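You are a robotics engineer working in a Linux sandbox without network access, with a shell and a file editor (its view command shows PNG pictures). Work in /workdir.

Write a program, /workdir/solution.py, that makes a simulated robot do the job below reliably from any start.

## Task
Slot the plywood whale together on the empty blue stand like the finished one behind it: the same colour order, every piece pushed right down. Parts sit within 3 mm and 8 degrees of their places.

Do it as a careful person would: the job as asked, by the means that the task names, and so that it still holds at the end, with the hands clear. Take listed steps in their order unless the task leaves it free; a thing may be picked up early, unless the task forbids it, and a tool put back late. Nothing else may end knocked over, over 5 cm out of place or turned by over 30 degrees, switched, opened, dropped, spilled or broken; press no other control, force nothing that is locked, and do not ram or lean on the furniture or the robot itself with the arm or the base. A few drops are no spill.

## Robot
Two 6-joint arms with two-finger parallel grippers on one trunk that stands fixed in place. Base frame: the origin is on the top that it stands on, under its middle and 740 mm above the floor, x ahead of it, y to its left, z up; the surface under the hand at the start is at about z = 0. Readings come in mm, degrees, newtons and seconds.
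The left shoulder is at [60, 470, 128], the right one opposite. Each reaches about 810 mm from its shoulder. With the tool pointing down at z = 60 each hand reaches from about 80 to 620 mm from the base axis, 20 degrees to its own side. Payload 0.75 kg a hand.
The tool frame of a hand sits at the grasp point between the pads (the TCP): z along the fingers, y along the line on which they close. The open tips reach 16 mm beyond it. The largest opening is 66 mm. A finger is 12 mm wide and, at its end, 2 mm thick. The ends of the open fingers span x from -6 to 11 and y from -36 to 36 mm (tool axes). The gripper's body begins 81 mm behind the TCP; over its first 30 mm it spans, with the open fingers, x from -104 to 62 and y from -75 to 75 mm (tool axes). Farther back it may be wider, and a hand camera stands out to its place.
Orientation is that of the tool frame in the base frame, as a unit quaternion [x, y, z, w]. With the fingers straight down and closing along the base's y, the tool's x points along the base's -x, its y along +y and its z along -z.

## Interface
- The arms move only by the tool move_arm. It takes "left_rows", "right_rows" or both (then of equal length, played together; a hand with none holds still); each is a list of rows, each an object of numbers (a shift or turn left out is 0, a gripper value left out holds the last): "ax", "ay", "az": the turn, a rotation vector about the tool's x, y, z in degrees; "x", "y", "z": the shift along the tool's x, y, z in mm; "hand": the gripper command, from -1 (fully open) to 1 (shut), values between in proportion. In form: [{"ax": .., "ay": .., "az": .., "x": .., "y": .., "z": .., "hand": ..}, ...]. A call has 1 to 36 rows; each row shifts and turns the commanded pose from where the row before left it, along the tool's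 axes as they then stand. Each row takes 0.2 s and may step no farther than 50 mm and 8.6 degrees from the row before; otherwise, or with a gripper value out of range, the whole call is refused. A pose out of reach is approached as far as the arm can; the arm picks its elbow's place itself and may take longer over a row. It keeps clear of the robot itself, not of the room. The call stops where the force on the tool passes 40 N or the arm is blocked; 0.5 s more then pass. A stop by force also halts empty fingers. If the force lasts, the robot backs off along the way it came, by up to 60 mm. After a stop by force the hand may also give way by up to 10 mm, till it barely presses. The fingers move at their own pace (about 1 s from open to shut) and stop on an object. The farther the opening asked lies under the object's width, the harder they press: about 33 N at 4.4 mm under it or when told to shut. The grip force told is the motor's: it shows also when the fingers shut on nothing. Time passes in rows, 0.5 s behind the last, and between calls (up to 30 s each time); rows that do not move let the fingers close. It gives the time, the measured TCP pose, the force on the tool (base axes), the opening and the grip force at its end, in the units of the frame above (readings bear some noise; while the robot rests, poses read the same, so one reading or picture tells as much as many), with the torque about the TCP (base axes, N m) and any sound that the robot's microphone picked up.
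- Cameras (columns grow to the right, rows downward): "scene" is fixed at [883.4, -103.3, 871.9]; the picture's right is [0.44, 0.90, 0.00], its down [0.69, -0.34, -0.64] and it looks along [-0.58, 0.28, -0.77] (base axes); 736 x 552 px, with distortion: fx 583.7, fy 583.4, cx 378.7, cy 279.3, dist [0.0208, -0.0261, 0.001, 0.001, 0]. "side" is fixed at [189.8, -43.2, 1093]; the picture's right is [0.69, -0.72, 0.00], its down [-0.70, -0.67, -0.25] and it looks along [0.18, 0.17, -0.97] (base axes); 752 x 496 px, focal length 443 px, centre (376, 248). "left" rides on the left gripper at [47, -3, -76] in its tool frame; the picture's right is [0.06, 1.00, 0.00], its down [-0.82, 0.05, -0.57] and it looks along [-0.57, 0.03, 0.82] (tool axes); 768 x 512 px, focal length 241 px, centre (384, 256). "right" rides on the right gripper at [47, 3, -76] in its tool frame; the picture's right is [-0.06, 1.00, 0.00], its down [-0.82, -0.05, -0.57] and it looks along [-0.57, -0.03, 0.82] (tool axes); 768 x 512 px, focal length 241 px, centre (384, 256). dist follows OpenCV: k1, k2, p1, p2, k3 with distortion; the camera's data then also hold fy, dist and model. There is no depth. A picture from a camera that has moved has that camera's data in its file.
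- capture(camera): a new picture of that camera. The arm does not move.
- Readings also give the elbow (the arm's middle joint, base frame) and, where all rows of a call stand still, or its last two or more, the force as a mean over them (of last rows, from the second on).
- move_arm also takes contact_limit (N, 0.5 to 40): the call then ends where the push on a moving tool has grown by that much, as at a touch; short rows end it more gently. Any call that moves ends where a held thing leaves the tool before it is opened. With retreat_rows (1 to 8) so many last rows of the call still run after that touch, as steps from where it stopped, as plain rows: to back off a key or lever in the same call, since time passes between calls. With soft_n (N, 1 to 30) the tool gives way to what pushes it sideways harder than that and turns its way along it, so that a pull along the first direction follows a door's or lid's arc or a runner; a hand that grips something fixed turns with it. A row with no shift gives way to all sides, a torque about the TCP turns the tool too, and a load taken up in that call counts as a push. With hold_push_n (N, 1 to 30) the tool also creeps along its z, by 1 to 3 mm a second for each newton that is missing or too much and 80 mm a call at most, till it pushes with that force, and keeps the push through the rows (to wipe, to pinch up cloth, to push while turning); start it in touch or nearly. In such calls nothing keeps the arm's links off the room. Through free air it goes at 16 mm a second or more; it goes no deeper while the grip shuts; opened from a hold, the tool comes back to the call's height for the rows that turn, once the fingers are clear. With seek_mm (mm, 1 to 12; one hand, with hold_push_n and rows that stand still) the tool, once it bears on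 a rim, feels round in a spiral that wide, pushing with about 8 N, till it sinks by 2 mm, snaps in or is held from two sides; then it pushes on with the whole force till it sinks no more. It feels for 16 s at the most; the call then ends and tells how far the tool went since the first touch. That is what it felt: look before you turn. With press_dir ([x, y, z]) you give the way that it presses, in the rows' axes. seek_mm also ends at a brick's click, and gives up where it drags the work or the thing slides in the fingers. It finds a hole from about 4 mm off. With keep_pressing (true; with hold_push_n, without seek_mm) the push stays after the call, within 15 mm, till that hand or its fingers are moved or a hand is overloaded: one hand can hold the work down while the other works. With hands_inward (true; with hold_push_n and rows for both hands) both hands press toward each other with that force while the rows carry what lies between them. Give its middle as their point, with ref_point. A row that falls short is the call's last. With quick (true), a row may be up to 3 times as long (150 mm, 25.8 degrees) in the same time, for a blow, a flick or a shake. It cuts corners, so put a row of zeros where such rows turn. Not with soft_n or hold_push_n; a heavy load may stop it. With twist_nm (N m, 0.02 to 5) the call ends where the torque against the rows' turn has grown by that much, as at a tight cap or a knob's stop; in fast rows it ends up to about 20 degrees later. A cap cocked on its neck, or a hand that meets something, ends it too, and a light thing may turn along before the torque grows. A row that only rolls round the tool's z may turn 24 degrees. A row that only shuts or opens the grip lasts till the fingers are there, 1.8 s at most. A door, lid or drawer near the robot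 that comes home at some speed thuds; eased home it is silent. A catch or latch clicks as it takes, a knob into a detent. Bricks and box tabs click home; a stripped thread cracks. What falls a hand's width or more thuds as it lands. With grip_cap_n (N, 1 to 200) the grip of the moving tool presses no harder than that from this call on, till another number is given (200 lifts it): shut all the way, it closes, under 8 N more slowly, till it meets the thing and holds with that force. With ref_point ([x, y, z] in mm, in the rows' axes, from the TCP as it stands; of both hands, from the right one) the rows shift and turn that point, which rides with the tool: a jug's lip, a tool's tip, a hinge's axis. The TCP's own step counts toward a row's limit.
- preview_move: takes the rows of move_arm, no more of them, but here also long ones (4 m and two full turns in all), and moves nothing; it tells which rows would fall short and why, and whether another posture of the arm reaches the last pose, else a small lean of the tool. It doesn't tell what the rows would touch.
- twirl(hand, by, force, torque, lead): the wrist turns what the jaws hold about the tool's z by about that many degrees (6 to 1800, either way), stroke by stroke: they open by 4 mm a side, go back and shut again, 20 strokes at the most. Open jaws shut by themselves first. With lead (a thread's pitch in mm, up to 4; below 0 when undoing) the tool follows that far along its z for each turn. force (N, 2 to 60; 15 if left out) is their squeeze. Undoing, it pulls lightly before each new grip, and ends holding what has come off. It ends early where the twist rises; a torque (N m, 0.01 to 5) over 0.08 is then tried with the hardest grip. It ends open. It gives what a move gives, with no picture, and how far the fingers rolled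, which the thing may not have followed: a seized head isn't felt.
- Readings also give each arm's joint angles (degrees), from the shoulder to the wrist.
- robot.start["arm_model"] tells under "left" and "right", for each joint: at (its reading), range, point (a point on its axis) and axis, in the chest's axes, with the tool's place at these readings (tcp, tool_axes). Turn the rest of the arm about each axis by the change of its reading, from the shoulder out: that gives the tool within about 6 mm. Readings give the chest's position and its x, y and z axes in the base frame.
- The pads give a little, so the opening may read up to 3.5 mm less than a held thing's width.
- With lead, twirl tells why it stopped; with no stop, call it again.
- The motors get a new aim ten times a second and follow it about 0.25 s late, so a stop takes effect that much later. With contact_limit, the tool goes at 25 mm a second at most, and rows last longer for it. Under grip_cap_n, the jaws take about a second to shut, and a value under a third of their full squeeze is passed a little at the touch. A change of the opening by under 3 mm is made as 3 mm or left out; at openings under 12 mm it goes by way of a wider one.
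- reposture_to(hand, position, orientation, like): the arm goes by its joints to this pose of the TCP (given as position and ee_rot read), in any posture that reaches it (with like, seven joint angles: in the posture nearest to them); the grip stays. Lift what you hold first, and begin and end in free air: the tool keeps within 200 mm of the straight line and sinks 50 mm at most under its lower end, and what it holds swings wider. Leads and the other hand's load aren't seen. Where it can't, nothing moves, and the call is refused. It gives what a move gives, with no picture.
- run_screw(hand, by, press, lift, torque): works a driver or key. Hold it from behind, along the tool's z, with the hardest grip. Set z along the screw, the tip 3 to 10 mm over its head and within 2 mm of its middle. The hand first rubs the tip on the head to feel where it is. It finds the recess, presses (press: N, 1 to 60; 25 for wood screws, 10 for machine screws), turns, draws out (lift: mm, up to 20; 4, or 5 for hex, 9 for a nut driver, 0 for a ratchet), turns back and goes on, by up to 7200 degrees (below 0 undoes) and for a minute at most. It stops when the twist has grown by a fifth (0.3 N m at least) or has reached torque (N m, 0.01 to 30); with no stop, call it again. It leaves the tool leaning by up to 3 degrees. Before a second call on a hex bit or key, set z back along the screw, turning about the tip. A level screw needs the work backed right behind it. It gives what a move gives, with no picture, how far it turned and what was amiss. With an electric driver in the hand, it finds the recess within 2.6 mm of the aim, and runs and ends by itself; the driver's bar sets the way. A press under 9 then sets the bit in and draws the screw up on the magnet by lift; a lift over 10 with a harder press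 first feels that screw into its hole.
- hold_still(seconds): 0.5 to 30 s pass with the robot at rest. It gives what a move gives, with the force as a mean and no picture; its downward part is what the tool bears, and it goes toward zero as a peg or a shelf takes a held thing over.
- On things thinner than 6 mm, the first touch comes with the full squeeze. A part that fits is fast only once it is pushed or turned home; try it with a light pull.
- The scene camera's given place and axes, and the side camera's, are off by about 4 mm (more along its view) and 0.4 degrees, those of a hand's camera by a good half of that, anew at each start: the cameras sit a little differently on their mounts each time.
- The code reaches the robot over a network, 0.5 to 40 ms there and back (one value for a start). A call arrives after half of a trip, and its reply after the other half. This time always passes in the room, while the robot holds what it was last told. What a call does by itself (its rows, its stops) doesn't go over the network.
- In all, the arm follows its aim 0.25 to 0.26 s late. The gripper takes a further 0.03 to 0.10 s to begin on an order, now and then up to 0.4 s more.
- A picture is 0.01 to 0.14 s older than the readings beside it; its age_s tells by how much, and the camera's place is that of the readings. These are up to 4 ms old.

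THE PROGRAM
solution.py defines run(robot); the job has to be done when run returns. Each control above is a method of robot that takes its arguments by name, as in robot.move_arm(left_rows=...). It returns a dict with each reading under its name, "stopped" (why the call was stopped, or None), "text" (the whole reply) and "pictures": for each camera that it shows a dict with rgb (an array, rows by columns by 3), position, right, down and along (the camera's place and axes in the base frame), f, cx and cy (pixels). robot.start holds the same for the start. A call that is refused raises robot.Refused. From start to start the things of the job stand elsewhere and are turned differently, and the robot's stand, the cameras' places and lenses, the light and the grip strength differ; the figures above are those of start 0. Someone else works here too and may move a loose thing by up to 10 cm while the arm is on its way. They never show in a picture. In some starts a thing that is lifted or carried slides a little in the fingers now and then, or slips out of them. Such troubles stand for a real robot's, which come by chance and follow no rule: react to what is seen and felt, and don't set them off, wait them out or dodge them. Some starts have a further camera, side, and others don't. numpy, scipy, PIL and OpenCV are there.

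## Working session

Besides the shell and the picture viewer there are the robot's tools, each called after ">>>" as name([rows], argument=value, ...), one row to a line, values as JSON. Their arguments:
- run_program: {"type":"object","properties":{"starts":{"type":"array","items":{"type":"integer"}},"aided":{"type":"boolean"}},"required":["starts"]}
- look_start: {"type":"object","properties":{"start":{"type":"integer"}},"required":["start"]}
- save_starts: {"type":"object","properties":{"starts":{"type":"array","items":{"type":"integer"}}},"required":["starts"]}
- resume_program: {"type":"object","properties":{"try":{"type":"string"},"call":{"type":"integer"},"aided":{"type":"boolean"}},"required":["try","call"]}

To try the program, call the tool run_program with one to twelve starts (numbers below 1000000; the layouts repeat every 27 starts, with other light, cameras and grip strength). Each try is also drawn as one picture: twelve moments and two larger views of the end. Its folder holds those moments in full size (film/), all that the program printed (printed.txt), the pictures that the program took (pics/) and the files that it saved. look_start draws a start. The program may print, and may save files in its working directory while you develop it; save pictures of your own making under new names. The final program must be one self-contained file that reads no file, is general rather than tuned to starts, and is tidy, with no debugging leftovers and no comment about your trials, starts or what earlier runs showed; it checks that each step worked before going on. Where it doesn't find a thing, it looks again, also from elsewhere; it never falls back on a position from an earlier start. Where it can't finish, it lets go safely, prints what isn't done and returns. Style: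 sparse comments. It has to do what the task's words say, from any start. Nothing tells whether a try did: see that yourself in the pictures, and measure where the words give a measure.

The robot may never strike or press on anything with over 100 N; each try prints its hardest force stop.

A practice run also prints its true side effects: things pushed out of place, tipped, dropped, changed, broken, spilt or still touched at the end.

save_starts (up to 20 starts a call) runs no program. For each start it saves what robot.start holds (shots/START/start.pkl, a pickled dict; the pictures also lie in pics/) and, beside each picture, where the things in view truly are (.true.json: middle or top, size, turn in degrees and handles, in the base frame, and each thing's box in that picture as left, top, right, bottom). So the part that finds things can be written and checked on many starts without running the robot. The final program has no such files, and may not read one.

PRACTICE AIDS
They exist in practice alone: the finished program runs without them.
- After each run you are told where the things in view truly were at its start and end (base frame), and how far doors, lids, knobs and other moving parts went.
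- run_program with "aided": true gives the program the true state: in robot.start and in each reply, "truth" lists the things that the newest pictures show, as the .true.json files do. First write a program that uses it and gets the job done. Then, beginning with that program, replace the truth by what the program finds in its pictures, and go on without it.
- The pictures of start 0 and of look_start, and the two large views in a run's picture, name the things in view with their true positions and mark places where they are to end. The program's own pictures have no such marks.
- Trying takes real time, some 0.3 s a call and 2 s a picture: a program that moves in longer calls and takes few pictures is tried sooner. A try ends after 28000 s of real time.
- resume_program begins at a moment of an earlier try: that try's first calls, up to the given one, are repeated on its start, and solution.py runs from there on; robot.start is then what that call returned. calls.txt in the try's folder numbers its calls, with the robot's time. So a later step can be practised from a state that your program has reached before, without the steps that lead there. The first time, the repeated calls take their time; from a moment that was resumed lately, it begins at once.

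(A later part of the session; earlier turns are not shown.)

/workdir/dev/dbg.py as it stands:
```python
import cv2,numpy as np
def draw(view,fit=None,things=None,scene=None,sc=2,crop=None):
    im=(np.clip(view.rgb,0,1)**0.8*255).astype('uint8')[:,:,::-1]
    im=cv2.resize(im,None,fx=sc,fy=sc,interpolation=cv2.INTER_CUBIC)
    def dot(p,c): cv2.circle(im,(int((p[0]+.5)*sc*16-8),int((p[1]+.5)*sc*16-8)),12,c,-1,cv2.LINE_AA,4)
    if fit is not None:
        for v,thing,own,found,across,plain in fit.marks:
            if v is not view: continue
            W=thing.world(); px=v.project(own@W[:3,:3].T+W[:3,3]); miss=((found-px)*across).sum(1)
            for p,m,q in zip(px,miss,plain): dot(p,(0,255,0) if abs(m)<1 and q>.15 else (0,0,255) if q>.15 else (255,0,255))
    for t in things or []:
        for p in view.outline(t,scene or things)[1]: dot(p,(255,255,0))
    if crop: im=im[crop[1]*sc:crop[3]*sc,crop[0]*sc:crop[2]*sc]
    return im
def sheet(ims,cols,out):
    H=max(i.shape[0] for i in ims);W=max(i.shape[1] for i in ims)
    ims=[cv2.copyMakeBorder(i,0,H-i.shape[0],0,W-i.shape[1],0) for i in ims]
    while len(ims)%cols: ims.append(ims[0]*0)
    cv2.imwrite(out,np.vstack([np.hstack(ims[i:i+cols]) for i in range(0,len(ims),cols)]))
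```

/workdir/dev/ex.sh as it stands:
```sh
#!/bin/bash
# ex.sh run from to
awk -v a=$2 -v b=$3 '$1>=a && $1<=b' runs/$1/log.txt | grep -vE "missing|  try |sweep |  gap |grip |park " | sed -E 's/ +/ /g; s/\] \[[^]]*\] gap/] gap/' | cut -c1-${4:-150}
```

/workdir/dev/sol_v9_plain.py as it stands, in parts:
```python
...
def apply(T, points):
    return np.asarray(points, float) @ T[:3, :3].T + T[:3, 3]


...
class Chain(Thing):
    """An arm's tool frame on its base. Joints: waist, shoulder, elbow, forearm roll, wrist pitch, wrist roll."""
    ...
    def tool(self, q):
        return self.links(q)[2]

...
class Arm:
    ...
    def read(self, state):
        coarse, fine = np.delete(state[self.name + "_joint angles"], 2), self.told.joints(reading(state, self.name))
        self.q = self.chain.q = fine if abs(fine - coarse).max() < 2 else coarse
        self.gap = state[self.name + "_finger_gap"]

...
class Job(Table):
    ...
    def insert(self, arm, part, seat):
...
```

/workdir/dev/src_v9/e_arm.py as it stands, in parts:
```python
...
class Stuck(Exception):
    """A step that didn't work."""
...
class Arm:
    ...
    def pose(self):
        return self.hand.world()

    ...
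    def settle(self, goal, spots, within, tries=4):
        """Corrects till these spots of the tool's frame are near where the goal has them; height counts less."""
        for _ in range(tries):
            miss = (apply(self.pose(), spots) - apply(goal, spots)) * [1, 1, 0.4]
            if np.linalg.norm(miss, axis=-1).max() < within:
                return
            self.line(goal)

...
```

```bash
cd /workdir; dev/ex.sh 024_start17 263 335 190 | head -110
```

```text
263 STUCK the left arm was stopped: staged drop
263 recover
264 forget orange rib
265 > l 25 free miss [ 1.6 -4. -1.4] gap 0.0 F [-2. 0. -2.] q [ 6 -35 115 0 80 1]
265 survey orange rib
266 look sc 0.2s chi 0 sta 0.80/335 rai 0.83/81 blo 0.91/160 blo 0.97/38 mod 0.79/346
266 fallen orange rib 0.0s [[164 80 14]] 
267 look si 0.2s chi 2 sta 0.90/360 rai 0.80/115 blo 0.95/168 blo 0.96/139 mod 0.78/412
267 fallen orange rib 0.1s [[188 112 62]] 
267 next_view
269 > l 24 free miss [2.4 1.7 2.1] gap 65.6 F [ 0. -0. 1.] q [ 16 -16 113 37 92 85]
270 look le 0.2s chi 2 sta 0.72/334 rai 0.75/153 blo 0.00/0 blo 0.94/234 mod 0.00/0
270 fallen orange rib 2.6s [] (array([172., 100., 31.]), array([-0.41, 0.51, 0.76]), array([-0.79, -0.61, -0.02]))
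270 plan orange rib
270 0.4s left -140@15,17 w6 None 
270 pick left orange rib
271 > l 17 free miss [-1.1 -2.1 1.4] gap 65.6 F [-1. 2. -0.] q [ 42 36 77 43 116 104]
273 look le sc 2.9s chi 10 sta 0.88/674 rai 0.95/144 blo 0.92/159 blo 0.80/349 mod 0.79/345 ora 0.67/57
273 orange rib sup 0.67/57 
275 > l 9 free miss [-1.1 1.1 -0.6] gap 22.0 F [-5. 5. 0.] q [ 43 49 73 42 115 96]
276 look le 1.6s chi 3 sta 0.85/320 rai 0.73/86 blo 0.00/0 blo 0.43/83 mod 0.00/0 ora 0.36/143
276 orange rib sup 0.36/143 
276 take left orange rib
277 > l 5 free miss [ 7.4 -0.3 5.9] gap 22.0 F [1. 1. 5.] q [ 43 49 76 44 113 94]
278 > l 3 free miss [7.1 0.6 5.5] gap 22.0 F [ 6. -3. 7.] q [ 43 49 77 44 113 93]
279 > l 3 free miss [6.8 0.3 5.4] gap 22.0 F [2. 2. 9.] q [ 43 49 77 44 113 93]
280 > l 3 free miss [6.8 0.5 5.4] gap 22.0 F [ 4. 1. 11.] q [ 43 49 77 44 113 93]
281 > l 3 free miss [6.7 0.4 5.5] gap 22.0 F [ 2. 2. 12.] q [ 43 49 77 44 113 94]
282 > l 8 free miss [12.1 1.6 10.4] gap 22.0 F [ 3. 7. 19.] q [ 44 47 80 44 111 94]
283 > l 4 free miss [12.4 2.7 10.2] gap 22.0 F [ 8. 5. 26.] q [ 44 47 80 44 111 93]
284 > l 4 free miss [12.5 3. 10.2] gap 22.0 F [ 3. 8. 26.] q [ 43 47 80 44 111 93]
286 STUCK the orange rib isn't in the fingers
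286 recover
287 > l 7 push miss [-20.8 -6.2 -9. ] gap 22.0 F [ 1. -2. 6.] q [ 44 51 72 43 117 97]
288 STUCK the left arm didn't get there
289 > l 5 free miss [-0.9 -1.5 0.1] gap 22.0 F [ 0. 0. -1.] q [ 6 -35 115 0 80 1]
289 plan orange rib
289 0.4s no plan
289 drag orange rib
291 > l 25 free miss [ 3.8 -1.5 3. ] gap 0.0 F [ 0. -3. 0.] q [ 89 1 126 -45 46 90]
292 > l 6 free miss [-1.5 2.6 -3. ] gap 0.0 F [ 0. -3. -2.] q [ 88 6 127 -48 42 92]
293 > l 4 push miss [-0.2 0.5 0.4] gap 0.0 F [ 0. -4. -0.] q [ 87 8 127 -49 40 94]
294 > l 8 push miss [-0.6 4.9 -2.2] gap 0.0 F [ 0. 1. -3.] q [ 83 3 133 -51 37 92]
295 > l 7 free miss [-1.6 -0.1 1.6] gap 0.0 F [-1. -2. 3.] q [ 86 -4 133 -45 43 87]
295 forget orange rib
295 survey orange rib
296 look sc 0.2s chi 0 sta 0.82/263 rai 1.00/29 blo 0.94/159 blo 0.97/168 mod 0.79/343
296 fallen orange rib 0.0s [[188 88 4]] 
297 look si 0.2s chi 0 sta 0.89/363 rai 0.73/78 blo 0.94/164 blo 0.96/137 mod 0.78/410
297 fallen orange rib 0.1s [[188 96 26]] 
297 next_view
300 > l 34 free miss [ 0.1 -1.6 -0.9] gap 66.0 F [ 2. -5. 2.] q [ 69 -21 110 4 65 153]
301 look le 0.2s chi 3 sta 0.84/517 rai 0.95/148 blo 0.00/0 blo 0.74/198 mod 1.00/13
301 fallen orange rib 2.3s [] (array([172., 95., 19.]), array([-0.11, 0.38, 0.92]), array([-0.79, -0.6 , 0.15]))
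301 plan orange rib
301 0.5s left -105@-0,35 w58 None 
301 pick left orange rib
303 look le sc 0.5s chi 4 sta 0.75/733 rai 0.91/170 blo 0.93/159 blo 0.80/367 mod 0.79/355 ora 0.87/201
303 orange rib sup 0.87/201 
304 > l 21 free miss [-2.6 4.3 -2.1] gap 66.0 F [-2. 2. -2.] q [ 56 0 132 41 35 59]
305 look le 1.0s chi 6 sta 0.93/175 rai 0.76/107 blo 0.00/0 blo 0.88/110 mod 0.00/0 ora 0.92/293
305 orange rib sup 0.92/293 
305 take left orange rib
306 > l 5 free miss [ 2.2 -1.6 1.9] gap 66.0 F [-1. 2. 0.] q [ 57 4 131 45 33 55]
307 > l 2 free miss [ 1.3 0.8 -0.7] gap 66.0 F [ 1. -1. -0.] q [ 57 4 131 44 32 56]
308 > l 2 free miss [ 1.4 -0.6 1.1] gap 66.0 F [-2. 1. -2.] q [ 57 4 131 45 33 55]
309 > l 2 free miss [-0.1 0.1 -0.6] gap 66.0 F [-1. -1. -1.] q [ 57 4 131 45 32 55]
310 > l 5 push miss [ 1.4 -1.9 1.1] gap 66.0 F [ 1. -1. -1.] q [ 58 7 130 48 30 52]
312 > l 6 push miss [ 1.7 -0.5 -0.9] gap 56.5 F [ 2. -2. -2.] q [ 58 4 129 42 33 59]
313 > l 4 free miss [-0.2 -0.6 -3.4] gap 56.5 F [ 2. -4. -4.] q [ 58 0 126 35 39 68]
314 > l 4 free miss [0.5 1. 0. ] gap 56.5 F [ 1. 0. -1.] q [ 58 -4 123 30 44 74]
315 > l 4 free miss [1. 0.2 3.1] gap 56.5 F [ 1. -0. -0.] q [ 58 -7 119 26 50 79]
315 plan orange rib
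315 0.2s right 30@16,86 w6 [200. -10. 232. 22. -8. -41.] crowd 0.0
315 hand_over orange rib right
316 > l 21 free miss [ 1.4 -0.4 0.1] gap 56.5 F [ 2. -3. -0.] q [50 19 91 83 83 72]
316 watch right orange rib
319 > r 43 free miss [ 0.4 1.4 -1.8] gap 66.0 F [-1. 1. -2.] q [106 2 123 -99 74 -28]
320 look ri 0.2s chi 1 ora 0.85/241
320 orange rib sup 0.85/241 [-0.1 -0.4 -0.1 0.9 -5. 2.6]
323 > r 45 free miss [ 0.9 -0.5 -0.7] gap 22.4 F [ 0. 1. -1.] q [ 62 -8 85 24 70 -83]
324 look ri 0.1s chi 0 ora 0.94/129
324 orange rib sup 0.94/129 [-0.1 -0.4 0. -0.3 -3.5 2.6]
324 take right orange rib
325 > r 5 free miss [ 0.1 -0.2 1.6] gap 22.4 F [-1. -2. -4.] q [ 64 -6 84 23 69 -80]
326 > r 6 free miss [-0.7 -0.8 2. ] gap 22.4 F [-1. -1. -3.] q [ 65 -5 86 23 66 -80]
329 > l 6 free miss [-0.5 0.8 1. ] gap 66.0 F [ 1. -0. -0.] q [45 17 92 81 87 72]
329 plan orange rib
329 0.2s right 30@17,88 w6 None 
329 insert right orange rib
331 > r 34 free miss [-1.9 -0.1 -0.3] gap 4.8 F [1. 5. 2.] q [ 81 4 85 -26 77 69]
331 watch left orange rib
332 > l 18 free miss [-0.3 1.6 -0.4] gap 66.0 F [ 0. 1. -1.] q [ 38 4 138 108 60 -10]
334 look le ri 2.0s chi 6 sta 0.91/1176 ora 0.91/285
334 orange rib sup 0.91/285 [ 0.4 -0. -2.6 0. -1.3 0.1]
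334 STUCK the stand has moved
334 recover
```

```bash
cd /workdir; dev/ex.sh 024_start4 245 284 190 | head -70; grep -h "TEXT" runs/024_start4/log.txt | head -2 | cut -c1-600
```

```text
245 STUCK the left arm was stopped: staged drop
245 recover
246 forget orange rib
247 > l 2 push miss [-0.6 0.4 0.7] gap 0.0 F [-0. -3. -3.] q [ 99 -19 135 -55 79 110]
248 > r 7 push miss [ 0.2 0. -1.8] gap 66.0 F [ 1. -0. -2.] q [ 39 -11 152 111 56 32]
249 > r 16 push miss [ 0.1 0.1 -1.2] gap 66.0 F [ 1. -0. -0.] q [ 39 -26 142 93 51 62]
250 > l 22 free miss [-2.9 0.8 -2.3] gap 0.0 F [ 1. -0. 0.] q [ 4 -36 116 1 80 -1]
251 > r 31 free miss [ 1.4 0.9 -0. ] gap 66.0 F [-1. -1. -2.] q [ 5 -35 115 0 80 0]
251 survey orange rib
252 look sc 0.2s chi 0 blo 0.90/108 blo 0.90/116 sta 0.81/64 rai 0.85/20 mod 0.72/331
252 fallen orange rib 0.0s [[124 280 4]] 
253 look si 0.2s chi 0 blo 0.78/168 blo 0.89/231 sta 0.85/417 rai 0.83/139 mod 0.85/519
253 fallen orange rib 0.1s [[124 296 4]] 
253 next_view
255 > l 16 free miss [-0.3 -0.6 0. ] gap 65.6 F [-0. -0. -2.] q [ 11 -25 131 19 92 24]
256 look le 0.6s chi 2 blo 0.88/278 blo 0.00/0 sta 0.97/326 rai 0.70/60 mod 0.00/0
256 fallen orange rib 2.6s [] (array([123., 300., 16.]), array([-0.26, 0.05, 0.96]), array([-0.94, -0.24, -0.25]))
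256 plan orange rib
256 0.5s left -105@-0,35 w58 None 
256 pick left orange rib
257 > l 13 free miss [ 1.1 -1.1 0.9] gap 65.6 F [ 2. -3. 1.] q [ 56 -37 139 1 75 66]
259 look le sc 3.2s chi 2 blo 0.93/329 blo 0.86/117 sta 0.94/407 rai 0.88/69 mod 0.72/331 ora 0.97/284
259 orange rib sup 0.97/284 
260 > l 8 free miss [-0.6 0.1 1.2] gap 65.6 F [ 2. -1. 0.] q [ 57 -30 150 1 59 67]
261 look le 0.1s chi 1 blo 0.91/227 blo 0.00/0 sta 1.00/69 rai 0.00/0 mod 0.00/0 ora 0.90/288
261 orange rib sup 0.90/288 
261 take left orange rib
262 TEXT None clock: 608.3 | left_position: [149.5, 328.0, 58.9] | left_ee_rot: [-0.088, 0.996, -0.013, 0.001] | left_ft_force: [0.8, -1.3, 4.2] | left_ft_torque: [0.17, 0.15, -0.02] | left_
262 STUCK the left arm was stopped: a row fell short
262 recover
263 > l 8 push miss [-1.3 2.3 -2.2] gap 65.6 F [ 1. -1. 0.] q [ 56 -34 147 1 66 67]
264 > l 15 push miss [-2.1 -0.1 -2.7] gap 65.6 F [ 1. -2. 1.] q [ 57 -38 134 0 83 68]
265 > l 16 free miss [-0.7 -0.5 -3.2] gap 65.6 F [ 2. -2. 2.] q [ 6 -35 116 -1 80 0]
265 plan orange rib
265 0.4s left 122@-0,48 w58 None 
265 pick left orange rib
267 > l 35 free miss [-0.4 -0. -0.8] gap 65.6 F [ 2. -2. -2.] q [ 43 -30 138 16 82 -131]
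269 look le sc 0.5s chi 5 blo 0.97/288 blo 0.91/150 sta 0.93/323 rai 0.75/137 mod 0.75/444 ora 0.98/297
269 orange rib sup 0.98/297 
270 > l 8 free miss [ 0.5 -0.1 0.6] gap 65.6 F [ 2. -1. -1.] q [ 43 -23 147 17 66 -137]
271 look le 0.3s chi 5 blo 0.93/213 blo 0.00/0 sta 0.94/77 rai 0.74/42 mod 0.79/129 ora 0.98/256
271 orange rib sup 0.98/256 
271 take left orange rib
272 TEXT None clock: 633.8 | left_position: [132.5, 322.9, 54.5] | left_ee_rot: [0.983, 0.078, -0.16, 0.034] | left_ft_force: [0.7, 0.2, 3.3] | left_ft_torque: [0.17, 0.14, -0.1] | left_fing
272 STUCK the left arm was stopped: a row fell short
272 recover
273 > l 8 push miss [-2.8 -0.1 -1.2] gap 65.6 F [ 1. 0. -1.] q [ 41 -25 145 17 71 -137]
274 > l 16 push miss [-1.7 -1.3 -0.4] gap 65.6 F [ 0. -1. 0.] q [ 42 -32 132 16 90 -130]
276 > l 35 free miss [-1.6 -0.4 1.2] gap 65.6 F [3. 0. 3.] q [ 5 -36 115 0 80 0]
276 plan orange rib
276 0.5s left 105@-0,36 w58 None 
276 pick left orange rib
278 > l 35 free miss [-2.2 -0.2 -1.8] gap 65.6 F [-1. 2. -2.] q [ 61 -36 140 1 76 -108]
280 look le sc 0.4s chi 3 blo 0.94/404 blo 0.86/117 sta 0.94/485 rai 0.91/23 mod 0.74/490 ora 0.96/267
280 orange rib sup 0.96/267 
281 > l 8 free miss [-1.6 -0. -0.5] gap 65.6 F [-2. 4. -4.] q [ 61 -30 150 1 59 -109]
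282 look le 0.2s chi 3 blo 0.93/230 blo 0.00/0 sta 1.00/52 rai 0.00/0 mod 0.78/76 ora 0.98/267
282 orange rib sup 0.98/267 
282 take left orange rib
283 TEXT None clock: 663.8 | left_position: [138.7, 323.8, 55.7] | left_ee_rot: [0.996, 0.088, -0.003, 0.013] | left_ft_force: [0.8, -1.4, 4.6] | left_ft_torque: [0.25, 0.07, -0.06] | left_f
283 STUCK the left arm was stopped: a row fell short
283 recover
284 > l 8 push miss [-1.3 0.5 -2.2] gap 65.6 F [ 1. 0. -3.] q [ 60 -33 147 1 65 -110]
156     TEXT None clock: 356.3 | left_position: [299.5, 450.1, 272.9] | left_ee_rot: [0.042, 0.984, -0.009, 0.173] | left_ft_force: [0.0, -0.1, -0.8] | left_mean force: [-0.14, 0.23, -1.46] | left_ft_torque: [-0.02, -0.14, 0.0] | left_finger_gap: 13.9 | left_grasp_force: 0.0 | left_joint angles: [4.4, -34.9, 0.0, 114.8, 0.3, 80.2, -0.4] | left_elbow: [-63.0, 479.8, 408.0] | right_position: [186.7, -62.9, 316.5] | right_ee_rot: [-0.314, 
157     TEXT None clock: 357.3 | left_position: [299.5, 450.1, 273.0] | left_ee_rot: [0.042, 0.984, -0.009, 0.173] | left_ft_force: [-0.4, 0.3, -1.9] | left_mean force: [-0.36, -0.39, -1.57] | left_ft_torque: [-0.01, -0.13, 0.0] | left_finger_gap: 13.9 | left_grasp_force: 0.2 | left_joint angles: [4.4, -34.9, 0.0, 114.8, 0.3, 80.2, -0.4] | left_elbow: [-63.0, 479.8, 408.0] | right_position: [186.7, -62.9, 316.4] | right_ee_rot: [-0.314,
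```

```bash
cd /workdir; python3 - <<'E'
import pickle,glob,numpy as np,re,collections
why=collections.Counter(); Q=[]; OK=[]
for d in sorted(glob.glob('runs/02[1-6]_*')+glob.glob('runs/01[5-9]_*')+glob.glob('runs/020_*')):
    try: log=pickle.load(open(d+'/rec.pkl','rb'))[0]
    except Exception: continue
    for i,(n,k,r,p) in enumerate(log):
        if n!='move_arm': continue
        h='left' if 'left_rows' in k else 'right'; b=np.array([60,470 if h=='left' else -470])
        pos=np.array(r[h+'_position']); q=np.delete(r[h+'_joint angles'],2); rad=np.linalg.norm(pos[:2]-b)
        if 'out of reach' in r['text']:
            l=[x for x in r['text'].split('\n') if 'out of reach' in x][0]
            print(d[5:],i+1,h[0],q.round(),round(rad),round(pos[2]),re.sub(r'\s+',' ',l)[:150])
        else: OK.append((*q,rad,pos[2]))
OK=np.array(OK); np.set_printoptions(suppress=True,linewidth=200)
print(len(OK)); print(OK[np.argsort(-OK[:,2])[:25]].round())
low=OK[OK[:,7]<130]; print(low[np.argsort(low[:,6])[:25]].round())
E
```

```text
022_start8 234 l [-17. -27. 149.   0.  59.  56.] 168 63 left hand out of reach, approached as far as the arm can: row 7 (row 7: the arm would meet the robot's body; short by 5.0 mm and 0.0 degrees)
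022_start8 236 l [-17. -27. 149.   0.  59.  56.] 167 63 left hand out of reach, approached as far as the arm can: row 1 (row 1: the arm would meet the robot's body; short by 4.0 mm and 1.0 degrees)
022_start8 237 l [-18. -28. 148.   0.  62.  56.] 162 70 left hand out of reach, approached as far as the arm can: row 4 (row 4: the arm would meet the robot's body; short by 4.0 mm and 0.0 degrees)
022_start8 238 l [-18. -30. 146.   0.  68.  56.] 156 84 left hand out of reach, approached as far as the arm can: row 4 (row 4: the arm would meet the robot's body; short by 5.0 mm and 0.0 degrees)
022_start8 239 l [-17. -31. 144.   0.  74.  56.] 148 100 left hand out of reach, approached as far as the arm can: row 7 (row 7: the arm would meet the robot's body; short by 5.0 mm and 0.0 degrees)
022_start8 240 l [-18. -32. 144.   0.  76.  55.] 141 101 left hand out of reach, approached as far as the arm can: row 14 (row 14: the arm would meet the robot's body; short by 4.0 mm and 0.0 degrees)
022_start8 241 l [-18. -32. 145.   0.  78.  56.] 128 99 left hand out of reach, approached as far as the arm can: row 20 (row 20: the arm would meet the robot's body; short by 4.0 mm and 0.0 degrees)
022_start8 247 l [-17. -28. 114.   0. 125.  56.] 109 272 left hand out of reach, approached as far as the arm can: row 2 (row 2: joint 5 at its end (1 is at the shoulder); short by 6.0 mm and 1.0 degrees)
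022_start8 248 l [-17. -28. 114.   0. 126.  56.] 109 273 left hand out of reach, approached as far as the arm can: row 1 (row 1: joint 5 at its end (1 is at the shoulder); short by 14.0 mm and 7.0 degrees)
022_start8 250 l [-18. -28. 113.   0. 126.  56.] 109 273 left hand out of reach, approached as far as the arm can: row 1 (row 1: joint 5 at its end (1 is at the shoulder); short by 14.0 mm and 7.0 degrees)
022_start8 253 l [-18. -28. 113.   0. 126.  56.] 109 273 left hand out of reach, approached as far as the arm can: row 1 (row 1: joint 5 at its end (1 is at the shoulder); short by 25.0 mm and 6.0 degrees)
022_start8 255 l [-18. -28. 113.   0. 126.  57.] 109 272 left hand out of reach, approached as far as the arm can: row 1 (row 1: joint 5 at its end (1 is at the shoulder); short by 24.0 mm and 4.0 degrees)
022_start8 256 l [-18. -27. 113.   1. 126.  57.] 109 272 left hand out of reach, approached as far as the arm can: row 1 (row 1: joint 5 at its end (1 is at the shoulder); short by 14.0 mm and 7.0 degrees)
022_start8 258 l [-19. -27. 114.   1. 126.  57.] 110 272 left hand out of reach, approached as far as the arm can: row 1 (row 1: joint 5 at its end (1 is at the shoulder); short by 14.0 mm and 7.0 degrees)
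022_start8 261 l [-19. -27. 114.   1. 126.  57.] 110 272 left hand out of reach, approached as far as the arm can: row 1 (row 1: joint 5 at its end (1 is at the shoulder); short by 25.0 mm and 6.0 degrees)
022_start8 263 l [-19. -27. 114.   1. 126.  57.] 110 271 left hand out of reach, approached as far as the arm can: row 1 (row 1: joint 5 at its end (1 is at the shoulder); short by 24.0 mm and 4.0 degrees)
022_start8 264 l [-19. -27. 114.   1. 126.  57.] 111 271 left hand out of reach, approached as far as the arm can: row 1 (row 1: joint 5 at its end (1 is at the shoulder); short by 14.0 mm and 7.0 degrees)
022_start8 266 l [-20. -27. 114.   1. 126.  58.] 111 271 left hand out of reach, approached as far as the arm can: row 1 (row 1: joint 5 at its end (1 is at the shoulder); short by 15.0 mm and 7.0 degrees)
022_start8 269 l [-20. -27. 114.   1. 126.  58.] 111 271 left hand out of reach, approached as far as the arm can: row 1 (row 1: joint 5 at its end (1 is at the shoulder); short by 24.0 mm and 6.0 degrees)
022_start8 271 l [-20. -26. 114.   1. 126.  58.] 112 270 left hand out of reach, approached as far as the arm can: row 1 (row 1: joint 5 at its end (1 is at the shoulder); short by 23.0 mm and 4.0 degrees)
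022_start8 272 l [-20. -26. 114.   1. 126.  58.] 112 270 left hand out of reach, approached as far as the arm can: row 1 (row 1: joint 5 at its end (1 is at the shoulder); short by 14.0 mm and 7.0 degrees)
022_start8 274 l [-21. -26. 114.   1. 126.  59.] 112 270 left hand out of reach, approached as far as the arm can: row 1 (row 1: joint 5 at its end (1 is at the shoulder); short by 14.0 mm and 7.0 degrees)
022_start8 277 l [-21. -26. 114.   1. 126.  59.] 112 270 left hand out of reach, approached as far as the arm can: row 1 (row 1: joint 5 at its end (1 is at the shoulder); short by 24.0 mm and 6.0 degrees)
022_start8 279 l [-21. -26. 114.   1. 126.  59.] 113 270 left hand out of reach, approached as far as the arm can: row 1 (row 1: joint 5 at its end (1 is at the shoulder); short by 24.0 mm and 4.0 degrees)
022_start8 280 l [-21. -26. 114.   2. 126.  59.] 112 269 left hand out of reach, approached as far as the arm can: row 1 (row 1: joint 5 at its end (1 is at the shoulder); short by 13.0 mm and 6.0 degrees)
022_start8 282 l [-22. -26. 114.   2. 126.  60.] 113 269 left hand out of reach, approached as far as the arm can: row 1 (row 1: joint 5 at its end (1 is at the shoulder); short by 14.0 mm and 7.0 degrees)
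022_start8 285 l [-22. -26. 114.   2. 126.  60.] 113 269 left hand out of reach, approached as far as the arm can: row 1 (row 1: joint 5 at its end (1 is at the shoulder); short by 25.0 mm and 6.0 degrees)
022_start8 287 l [-22. -26. 114.   2. 126.  60.] 113 269 left hand out of reach, approached as far as the arm can: row 1 (row 1: joint 5 at its end (1 is at the shoulder); short by 23.0 mm and 4.0 degrees)
022_start8 288 l [-22. -26. 114.   2. 126.  61.] 113 268 left hand out of reach, approached as far as the arm can: row 1 (row 1: joint 5 at its end (1 is at the shoulder); short by 13.0 mm and 7.0 degrees)
022_start8 290 l [-23. -26. 114.   2. 125.  62.] 114 267 left hand out of reach, approached as far as the arm can: row 1 (row 1: joint 5 at its end (1 is at the shoulder); short by 12.0 mm and 6.0 degrees)
022_start8 293 l [-23. -26. 114.   2. 125.  62.] 113 267 left hand out of reach, approached as far as the arm can: row 1 (row 1: joint 5 at its end (1 is at the shoulder); short by 24.0 mm and 7.0 degrees)
022_start8 295 l [-23. -26. 114.   2. 125.  62.] 113 267 left hand out of reach, approached as far as the arm can: row 1 (row 1: joint 5 at its end (1 is at the shoulder); short by 24.0 mm and 5.0 degrees)
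022_start8 296 l [-24. -26. 114.   2. 126.  63.] 112 267 left hand out of reach, approached as far as the arm can: row 1 (row 1: joint 5 at its end (1 is at the shoulder); short by 13.0 mm and 7.0 degrees)
022_start8 298 l [-25. -26. 114.   3. 125.  65.] 113 265 left hand out of reach, approached as far as the arm can: row 1 (row 1: joint 5 at its end (1 is at the shoulder); short by 11.0 mm and 5.0 degrees)
022_start8 301 l [-25. -26. 114.   3. 125.  65.] 112 265 left hand out of reach, approached as far as the arm can: row 1 (row 1: joint 5 at its end (1 is at the shoulder); short by 23.0 mm and 7.0 degrees)
022_start8 303 l [-25. -26. 114.   3. 125.  65.] 112 265 left hand out of reach, approached as far as the arm can: row 1 (row 1: joint 5 at its end (1 is at the shoulder); short by 23.0 mm and 5.0 degrees)
022_start8 304 l [-25. -26. 114.   3. 126.  66.] 112 265 left hand out of reach, approached as far as the arm can: row 1 (row 1: joint 5 at its end (1 is at the shoulder); short by 12.0 mm and 7.0 degrees)
022_start8 306 l [-26. -25. 115.   4. 125.  66.] 113 264 left hand out of reach, approached as far as the arm can: row 1 (row 1: joint 5 at its end (1 is at the shoulder); short by 7.0 mm and 3.0 degrees)
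022_start8 309 l [-26. -25. 115.   4. 125.  66.] 112 264 left hand out of reach, approached as far as the arm can: row 1 (row 1: joint 5 at its end (1 is at the shoulder); short by 23.0 mm and 7.0 degrees)
022_start8 311 l [-26. -25. 115.   4. 125.  66.] 112 264 left hand out of reach, approached as far as the arm can: row 1 (row 1: joint 5 at its end (1 is at the shoulder); short by 23.0 mm and 5.0 degrees)
022_start8 312 l [-26. -25. 115.   4. 125.  67.] 112 264 left hand out of reach, approached as far as the arm can: row 1 (row 1: joint 5 at its end (1 is at the shoulder); short by 13.0 mm and 7.0 degrees)
022_start8 314 l [-27. -25. 115.   4. 125.  68.] 114 263 left hand out of reach, approached as far as the arm can: row 1 (row 1: joint 5 at its end (1 is at the shoulder); short by 4.0 mm and 2.0 degrees)
022_start8 317 l [-27. -25. 115.   4. 125.  68.] 113 263 left hand out of reach, approached as far as the arm can: row 1 (row 1: joint 5 at its end (1 is at the shoulder); short by 24.0 mm and 8.0 degrees)
022_start8 319 l [-27. -25. 115.   4. 126.  68.] 113 263 left hand out of reach, approached as far as the arm can: row 1 (row 1: joint 5 at its end (1 is at the shoulder); short by 24.0 mm and 5.0 degrees)
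022_start8 320 l [-28. -25. 115.   4. 126.  69.] 112 262 left hand out of reach, approached as far as the arm can: row 1 (row 1: joint 5 at its end (1 is at the shoulder); short by 12.0 mm and 7.0 degrees)
022_start8 322 l [-28. -25. 116.   5. 125.  71.] 110 261 left hand out of reach, approached as far as the arm can: row 2 (row 2: joint 5 at its end (1 is at the shoulder); short by 15.0 mm and 8.0 degrees)
022_start8 325 l [-28. -25. 116.   5. 125.  71.] 110 261 left hand out of reach, approached as far as the arm can: row 1 (row 1: joint 5 at its end (1 is at the shoulder); short by 20.0 mm and 7.0 degrees)
022_start8 327 l [-29. -25. 116.   5. 125.  71.] 110 261 left hand out of reach, approached as far as the arm can: row 1 (row 1: joint 5 at its end (1 is at the shoulder); short by 23.0 mm and 5.0 degrees)
022_start8 328 l [-29. -25. 116.   5. 125.  72.] 110 261 left hand out of reach, approached as far as the arm can: row 1 (row 1: joint 5 at its end (1 is at the shoulder); short by 12.0 mm and 7.0 degrees)
022_start8 330 l [-30. -26. 118.   7. 125.  75.] 103 256 left hand out of reach, approached as far as the arm can: row 2 (row 2: joint 5 at its end (1 is at the shoulder); short by 3.0 mm and 1.0 degrees)
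022_start8 333 l [-30. -26. 118.   7. 125.  75.] 102 256 left hand out of reach, approached as far as the arm can: row 1 (row 1: joint 5 at its end (1 is at the shoulder); short by 19.0 mm and 8.0 degrees)
022_start8 335 l [-30. -26. 118.   7. 125.  75.] 102 256 left hand out of reach, approached as far as the arm can: row 1 (row 1: joint 5 at its end (1 is at the shoulder); short by 23.0 mm and 6.0 degrees)
022_start8 337 l [-31. -28. 120.  12. 125.  83.] 96 254 left hand out of reach, approached as far as the arm can: row 1 (row 1: joint 5 at its end (1 is at the shoulder); short by 5.0 mm and 3.0 degrees)
022_start8 339 l [-32. -29. 122.  12. 125.  79.] 88 249 left hand out of reach, approached as far as the arm can: row 3 (row 3: joint 5 at its end (1 is at the shoulder); short by 3.0 mm and 1.0 degrees)
022_start8 342 l [-32. -29. 122.  12. 125.  79.] 88 249 left hand out of reach, approached as far as the arm can: row 1 (row 1: joint 5 at its end (1 is at the shoulder); short by 17.0 mm and 7.0 degrees)
022_start8 344 l [-32. -29. 122.  12. 125.  80.] 88 249 left hand out of reach, approached as far as the arm can: row 1 (row 1: joint 5 at its end (1 is at the shoulder); short by 22.0 mm and 7.0 degrees)
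022_start8 346 l [-33. -31. 125.  18. 126.  91.] 85 248 left hand out of reach, approached as far as the arm can: row 2 (row 2: joint 5 at its end (1 is at the shoulder); short by 14.0 mm and 8.0 degrees)
022_start8 348 l [-34. -31. 127.  17. 125.  85.] 78 240 left hand out of reach, approached as far as the arm can: row 4 (row 4: joint 5 at its end (1 is at the shoulder); short by 6.0 mm and 3.0 degrees)
022_start8 351 l [-34. -32. 128.  17. 126.  86.] 78 241 left hand out of reach, approached as far as the arm can: row 1 (row 1: joint 5 at its end (1 is at the shoulder); short by 17.0 mm and 7.0 degrees)
022_start8 353 l [-34. -32. 128.  17. 126.  86.] 78 241 left hand out of reach, approached as far as the arm can: row 1 (row 1: joint 5 at its end (1 is at the shoulder); short by 17.0 mm and 7.0 degrees)
022_start8 355 l [-33. -48. 134.  52. 117. 175.] 145 280 left hand out of reach, approached as far as the arm can: row 10 (row 10: joint 6 at its end (1 is at the shoulder); short by 7.0 mm and 4.0 degrees)
022_start8 356 l [-38. -44. 134.  45. 126. 149.] 117 271 left hand out of reach, approached as far as the arm can: row 4 (row 4: joint 5 at its end (1 is at the shoulder); short by 9.0 mm and 5.0 degrees)
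022_start8 357 l [-33. -45. 134.  47. 117. 175.] 138 266 left hand out of reach, approached as far as the arm can: row 4 (row 4: joint 6 at its end (1 is at the shoulder); short by 9.0 mm and 7.0 degrees)
022_start8 358 l [-25. -42. 140.  15. 112. 105.] 62 182 left hand out of reach, approached as far as the arm can: row 14 (row 14: the arm would meet the robot's body; short by 7.0 mm and 5.0 degrees)
022_start8 361 l [-28. -45. 136.  51. 122. 175.] 134 270 left hand out of reach, approached as far as the arm can: row 9 (row 9: joint 6 at its end (1 is at the shoulder); short by 3.0 mm and 1.0 degrees)
022_start8 363 l [-28. -45. 136.  51. 122. 175.] 133 271 left hand out of reach, approached as far as the arm can: row 1 (row 1: joint 6 at its end (1 is at the shoulder); short by 9.0 mm and 8.0 degrees)
022_start8 365 l [-25. -32. 133.  13. 125.  40.] 58 223 left hand out of reach, approached as far as the arm can: row 4 (row 4: joint 5 at its end (1 is at the shoulder); short by 13.0 mm and 5.0 degrees)
022_start8 366 l [-25. -32. 133.  14. 126.  40.] 57 223 left hand out of reach, approached as far as the arm can: row 1 (row 1: joint 5 at its end (1 is at the shoulder); short by 21.0 mm and 7.0 degrees)
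022_start8 371 l [-25. -31. 133.  14. 125.  40.] 59 222 left hand out of reach, approached as far as the arm can: row 1 (row 1: joint 5 at its end (1 is at the shoulder); short by 19.0 mm and 6.0 degrees)
022_start8 374 l [ 22. -37. 158.  49.  94.  78.] 157 145 left hand out of reach, approached as far as the arm can: row 2 (row 2: the arm would meet the robot's body; short by 10.0 mm and 4.0 degrees)
022_start8 375 l [ 40. -39. 156.  27.  78.  71.] 122 90 left hand out of reach, approached as far as the arm can: row 22 (row 22: the arm would meet the robot's body; short by 4.0 mm and 2.0 degrees)
022_start8 376 l [ 40. -40. 156.  32.  81.  75.] 129 100 left hand out of reach, approached as far as the arm can: row 2 (row 2: the arm would meet the robot's body; short by 21.0 mm and 7.0 degrees)
022_start8 377 l [ 40. -40. 156.  30.  80.  73.] 125 95 left hand out of reach, approached as far as the arm can: row 3 (row 3: the arm would meet the robot's body; short by 4.0 mm and 2.0 degrees)
022_start8 378 l [ 41. -40. 156.  30.  80.  74.] 125 95 left hand out of reach, approached as far as the arm can: row 1 (row 1: the arm would meet the robot's body; short by 20.0 mm and 7.0 degrees)
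022_start8 379 l [ 41. -40. 156.  30.  80.  74.] 125 94 left hand out of reach, approached as far as the arm can: row 1 (row 1: the arm would meet the robot's body; short by 3.0 mm and 1.0 degrees)
022_start8 380 l [ 41. -40. 156.  30.  80.  74.] 125 94 left hand out of reach, approached as far as the arm can: row 1 (row 1: the arm would meet the robot's body; short by 22.0 mm and 8.0 degrees)
022_start8 381 l [ 41. -40. 156.  30.  80.  74.] 125 94 left hand out of reach, approached as far as the arm can: row 1 (row 1: the arm would meet the robot's body; short by 4.0 mm and 2.0 degrees)
022_start8 382 l [ 41. -40. 156.  30.  80.  74.] 125 94 left hand out of reach, approached as far as the arm can: row 1 (row 1: the arm would meet the robot's body; short by 22.0 mm and 8.0 degrees)
022_start8 383 l [ 41. -40. 157.  30.  80.  74.] 124 94 left hand out of reach, approached as far as the arm can: row 1 (row 1: the arm would meet the robot's body; short by 5.0 mm and 2.0 degrees)
022_start8 384 l [ 41. -40. 157.  30.  80.  74.] 124 94 left hand out of reach, approached as far as the arm can: row 1 (row 1: the arm would meet the robot's body; short by 22.0 mm and 8.0 degrees)
022_start8 385 l [ 41. -40. 157.  30.  80.  74.] 124 94 left hand out of reach, approached as far as the arm can: row 1 (row 1: the arm would meet the robot's body; short by 3.0 mm and 1.0 degrees)
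022_start8 386 l [ 41. -40. 157.  30.  80.  74.] 124 94 left hand out of reach, approached as far as the arm can: row 1 (row 1: the arm would meet the robot's body; short by 21.0 mm and 8.0 degrees)
022_start8 387 l [ 41. -40. 157.  30.  80.  74.] 124 94 left hand out of reach, approached as far as the arm can: row 1 (row 1: the arm would meet the robot's body; short by 5.0 mm and 2.0 degrees)
022_start8 388 l [ 41. -40. 157.  30.  80.  74.] 124 94 left hand out of reach, approached as far as the arm can: row 1 (row 1: the arm would meet the robot's body; short by 21.0 mm and 8.0 degrees)
022_start8 389 l [ 41. -40. 157.  30.  80.  74.] 124 94 left hand out of reach, approached as far as the arm can: row 1 (row 1: the arm would meet the robot's body; short by 5.0 mm and 2.0 degrees)
022_start8 392 l [ 41. -40. 157.  30.  80.  74.] 124 94 left hand out of reach, approached as far as the arm can: row 1 (row 1: the arm would meet the robot's body; short by 22.0 mm and 8.0 degrees)
022_start8 393 l [ 41. -40. 157.  30.  80.  74.] 124 94 left hand out of reach, approached as far as the arm can: row 1 (row 1: the arm would meet the robot's body; short by 33.0 mm and 2.0 degrees)
022_start8 394 l [ 66. -21. 158.  69.  47.  80.] 250 77 left hand out of reach, approached as far as the arm can: row 23 (row 23: the arm would meet the robot's body; short by 10.0 mm and 2.0 degrees)
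022_start8 396 l [ 80.  24. 115. 172.  40.  54.] 571 119 left hand out of reach, approached as far as the arm can: row 13 (row 13: the arm would meet the robot's body; short by 9.0 mm and 3.0 degrees)
022_start8 397 l [ 80.  24. 115. 172.  40.  54.] 571 120 left hand out of reach, approached as far as the arm can: row 1 (row 1: the arm would meet the robot's body; short by 11.0 mm and 3.0 degrees)
022_start8 401 l [ 80.  25. 115. 175.  41.  52.] 572 118 left hand out of reach, approached as far as the arm can: row 1 (row 1: joint 4 at its end (1 is at the shoulder); short by 13.0 mm and 4.0 degrees)
024_start4 262 l [ 57. -28. 151.   1.  56.  67.] 168 59 left hand out of reach, approached as far as the arm can: row 3 (row 3: the arm would meet the robot's body; short by 5.0 mm and 0.0 degrees)
024_start4 272 l [  44.  -20.  149.   18.   62. -137.] 164 54 left hand out of reach, approached as far as the arm can: row 4 (row 4: the arm would meet the robot's body; short by 3.0 mm and 0.0 degrees)
024_start4 283 l [  61.  -28.  152.    1.   55. -110.] 166 56 left hand out of reach, approached as far as the arm can: row 4 (row 4: the arm would meet the robot's body; short by 3.0 mm and 0.0 degrees)
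024_start4 293 l [ 62. -28. 151.   0.  56.  72.] 165 57 left hand out of reach, approached as far as the arm can: row 3 (row 3: the arm would meet the robot's body; short by 5.0 mm and 0.0 degrees)
024_start4 303 l [  61.  -28.  151.    0.   56. -109.] 165 58 left hand out of reach, approached as far as the arm can: row 3 (row 3: the arm would meet the robot's body; short by 5.0 mm and 0.0 degrees)
024_start4 313 l [ 62. -29. 151.   1.  56.  71.] 164 58 left hand out of reach, approached as far as the arm can: row 3 (row 3: the arm would meet the robot's body; short by 5.0 mm and 0.0 degrees)
024_start4 323 l [  44.  -20.  149.   18.   62. -137.] 165 54 left hand out of reach, approached as far as the arm can: row 4 (row 4: the arm would meet the robot's body; short by 3.0 mm and 0.0 degrees)
024_start4 333 l [ 57. -28. 151.   1.  56.  66.] 169 57 left hand out of reach, approached as far as the arm can: row 4 (row 4: the arm would meet the robot's body; short by 3.0 mm and 0.0 degrees)
024_start4 343 l [  66.  -29.  152.   -0.   55. -104.] 163 54 left hand out of reach, approached as far as the arm can: row 3 (row 3: the arm would meet the robot's body; short by 4.0 mm and 0.0 degrees)
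024_start4 353 l [ 62. -29. 151.   0.  56.  72.] 164 59 left hand out of reach, approached as far as the arm can: row 2 (row 2: the arm would meet the robot's body; short by 4.0 mm and 0.0 degrees)
024_start4 363 l [  60.  -28.  151.    0.   56. -110.] 166 57 left hand out of reach, approached as far as the arm can: row 4 (row 4: the arm would meet the robot's body; short by 3.0 mm and 0.0 degrees)
024_start4 379 l [  45.  -19.  149.   19.   60. -137.] 167 47 left hand out of reach, approached as far as the arm can: row 3 (row 3: the arm would meet the robot's body; short by 4.0 mm and 0.0 degrees)
024_start4 389 l [ 58. -27. 151.   1.  55.  67.] 169 55 left hand out of reach, approached as far as the arm can: row 4 (row 4: the arm would meet the robot's body; short by 4.0 mm and 0.0 degrees)
024_start4 404 l [  66.  -28.  152.    0.   55. -104.] 161 51 left hand out of reach, approached as far as the arm can: row 2 (row 2: the arm would meet the robot's body; short by 4.0 mm and 0.0 degrees)
024_start4 414 l [ 62. -28. 151.   0.  56.  72.] 166 56 left hand out of reach, approached as far as the arm can: row 3 (row 3: the arm would meet the robot's body; short by 6.0 mm and 0.0 degrees)
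024_start4 429 l [  61.  -27.  152.    0.   54. -109.] 168 52 left hand out of reach, approached as far as the arm can: row 2 (row 2: the arm would meet the robot's body; short by 3.0 mm and 0.0 degrees)
17175
[[  16.  -27.  162.  103.   62.   58.  281.  174.]
 [  43.   -8.  161.  150.   56.   20.  341.  133.]
 [  43.   -8.  161.  150.   56.   20.  341.  133.]
 [  64.  -22.  161.  164.   38.   22.  335.  159.]
 [  43.   -6.  161.  151.   60.   30.  346.  138.]
 [  42.  -16.  161.  122.   58.   30.  317.  151.]
 [  65.  -21.  161.  164.   38.   22.  336.  157.]
 [ 100.  -13.  160. -142.   44.    0.  332.  120.]
 [  43.   -6.  160.  150.   60.   30.  348.  139.]
 [  37.  -29.  160.  106.   31.   81.  298.  131.]
 [  79.   -9.  160. -163.   58.   -9.  356.  157.]
 [  37.  -29.  160.  107.   32.   79.  300.  134.]
 [  -5.  -26.  160.   80.   76.  -19.  244.  161.]
 [ 109.  -18.  160.  -70.   68.  141.  227.  100.]
 [ 109.  -18.  160.  -70.   68.  141.  227.  100.]
 [ 109.  -18.  159.  -70.   68.  141.  228.   99.]
 [ 109.  -18.  159.  -70.   68.  141.  228.   99.]
 [  35.   -8.  159.  132.   66.    2.  336.  160.]
 [  88.  -45.  159.  -35.   56.   78.  178.   91.]
 [  88.  -45.  159.  -35.   56.   78.  178.   92.]
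 [  89.  -45.  159.  -36.   57.   80.  179.   93.]
 [  89.  -45.  159.  -36.   57.   80.  178.   93.]
 [  29.  -10.  159.  121.   65.    9.  325.  156.]
 [  29.  -10.  159.  121.   66.    9.  325.  157.]
 [  87.  -45.  159.  -35.   56.   78.  180.   94.]]
[[  69.  -18.  139.    2.   91. -108.  114.  108.]
 [ -18.  -32.  146.    0.   80.   56.  118.   98.]
 [ -17.  -32.  146.   -0.   80.   56.  120.   99.]
 [ -17.  -32.  146.    0.   79.   56.  121.   99.]
 [ -18.  -32.  146.    0.   79.   55.  123.   98.]
 [  41.  -40.  157.   30.   80.   74.  124.   94.]
 [  41.  -40.  157.   30.   80.   74.  124.   94.]
 [  -6.  -13.  150.   -2.   59.   82.  140.   22.]
 [ 128.  -25.  143.  -21.   85.  138.  140.  112.]
 [ 128.  -25.  143.  -21.   85.  138.  140.  113.]
 [ 134.  -17.  142.  -24.   89.  147.  140.  109.]
 [ 128.  -22.  145.  -21.   80.  141.  140.   91.]
 [ 128.  -22.  145.  -21.   80.  141.  140.   91.]
 [ 128.  -22.  145.  -21.   80.  140.  141.   92.]
 [ 128.  -22.  145.  -21.   80.  140.  141.   91.]
 [ 134.  -14.  144.  -24.   84.  149.  141.   88.]
 [ 134.  -14.  144.  -24.   84.  149.  141.   88.]
 [  -6.  -15.  149.   -2.   62.   82.  141.   33.]
 [ 130.  -23.  143.  -21.   84.  141.  142.  105.]
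 [ 130.  -22.  142.  -20.   84.  140.  143.  106.]
 [ 132.  -23.  140.  -19.   88.  141.  143.  122.]
 [ 136.  -14.  142.  -24.   87.  149.  144.  101.]
 [  87.  -34.  140.   -4.   81.  108.  145.  129.]
 [  22.  -36.  156.   42.   90.   71.  145.  125.]
 [ 131.  -23.  139.  -19.   88.  140.  145.  124.]]
```

```bash
cd /workdir; cat > dev/selfcol.py <<'E'
exec(open('/workdir/dev/base.py').read())
B=[];OK=[]
for d in sorted(glob.glob('runs/02[0-6]_*')+glob.glob('runs/01[5-9]_*')):
    try: log=pickle.load(open(d+'/rec.pkl','rb'))[0]
    except Exception: continue
    for i,(n,k,r,p) in enumerate(log):
        if n!='move_arm': continue
        h='left' if 'left_rows' in k else 'right'; q=np.delete(r[h+'_joint angles'],2)
        if "robot's body" in r['text'] and 'start4' in d: B.append(q)
        elif 'out of reach' not in r['text'] and '022_start8' not in d: OK.append(q)
B=np.array(B);OK=np.array(OK); c=Chain(np.array([0,1e-9,128.]))
for s in (60,80,100,120,140,170):
  for h in (60,100,128,160):
    f=lambda q: np.linalg.norm((c.tool(q)@[0,0,-s,1])[:,:3]-[0,0,h],axis=1)
    b,o=f(B),f(OK); print(s,h,'blocked %.0f..%.0f'%(b.min(),b.max()),'ok',np.sort(o)[[0,3,10,30,100]].round(),(o<b.max()).sum())
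E
python3 dev/selfcol.py
```

```text
60 60 blocked 170..177 ok [170. 170. 172. 176. 183.] 50
60 100 blocked 162..171 ok [153. 155. 157. 162. 168.] 142
60 128 blocked 162..173 ok [144. 145. 147. 154. 163.] 299
60 160 blocked 168..180 ok [121. 135. 141. 150. 158.] 552
80 60 blocked 177..185 ok [174. 175. 177. 182. 192.] 59
80 100 blocked 165..175 ok [155. 156. 158. 165. 172.] 122
80 128 blocked 161..173 ok [144. 145. 147. 154. 164.] 254
80 160 blocked 164..177 ok [130. 134. 137. 146. 157.] 478
100 60 blocked 186..195 ok [179. 180. 184. 189. 199.] 76
100 100 blocked 169..180 ok [156. 157. 161. 167. 178.] 133
100 128 blocked 163..175 ok [144. 145. 147. 155. 167.] 241
100 160 blocked 161..176 ok [132. 134. 137. 143. 156.] 425
120 60 blocked 196..206 ok [185. 186. 189. 196. 206.] 102
120 100 blocked 176..189 ok [159. 160. 167. 171. 184.] 170
120 128 blocked 167..180 ok [144. 145. 151. 156. 170.] 266
120 160 blocked 161..177 ok [132. 133. 135. 144. 157.] 411
140 60 blocked 208..219 ok [192. 193. 196. 203. 216.] 144
140 100 blocked 185..198 ok [164. 165. 172. 177. 191.] 232
140 128 blocked 173..188 ok [147. 148. 156. 161. 174.] 304
140 160 blocked 164..180 ok [131. 133. 138. 144. 159.] 401
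170 60 blocked 228..240 ok [196. 197. 206. 211. 226.] 287
170 100 blocked 202..216 ok [174. 175. 179. 187. 200.] 347
170 128 blocked 186..202 ok [155. 157. 163. 170. 184.] 409
170 160 blocked 172..191 ok [135. 137. 146. 152. 165.] 485
```

```bash
cd /workdir; python3 - <<'E'
import sys; sys.path.insert(0,'dev'); from ed import sub
sub('e_arm.py',('''        for _ in range(tries):
            miss = (apply(self.pose(), spots) - apply(goal, spots)) * [1, 1, 0.4]
            if np.linalg.norm(miss, axis=-1).max() < within:
                return
''','''        for count in range(tries):
            miss = np.linalg.norm((apply(self.pose(), spots) - apply(goal, spots)) * [1, 1, 0.4], axis=-1).max()
            if miss < within:
                return
            if count > 1 and miss > 6:
                raise Stuck(f"something is in the {self.name} hand's way")
'''))
E
cp -r src dev/src_v10; dev/mk.sh 5000; for n in 3 15; do timeout 300 python3 dev/mock.py $n --blind | tail -3; done; python3 -c "print([27*(1100+13*i)+l for i,l in enumerate([15,9,3,0,2,4,8,10,12,16,23,25])])"
```

```text
2068 solution.py
4:and cameras are off their readings. One hand carries a part while the other's camera watches it go in.
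1598:    """Builds the whale: one hand holds a part while the other's camera watches it go in."""
The whale is finished.
real 24 cpu 30 calls 252
calls 252 rows 2965 pics 139 time 24.28243327140808
The whale is finished.
real 25 cpu 30 calls 261
calls 261 rows 2970 pics 141 time 25.232136249542236
[29715, 30060, 30405, 30753, 31106, 31459, 31814, 32167, 32520, 32875, 33233, 33586]
```

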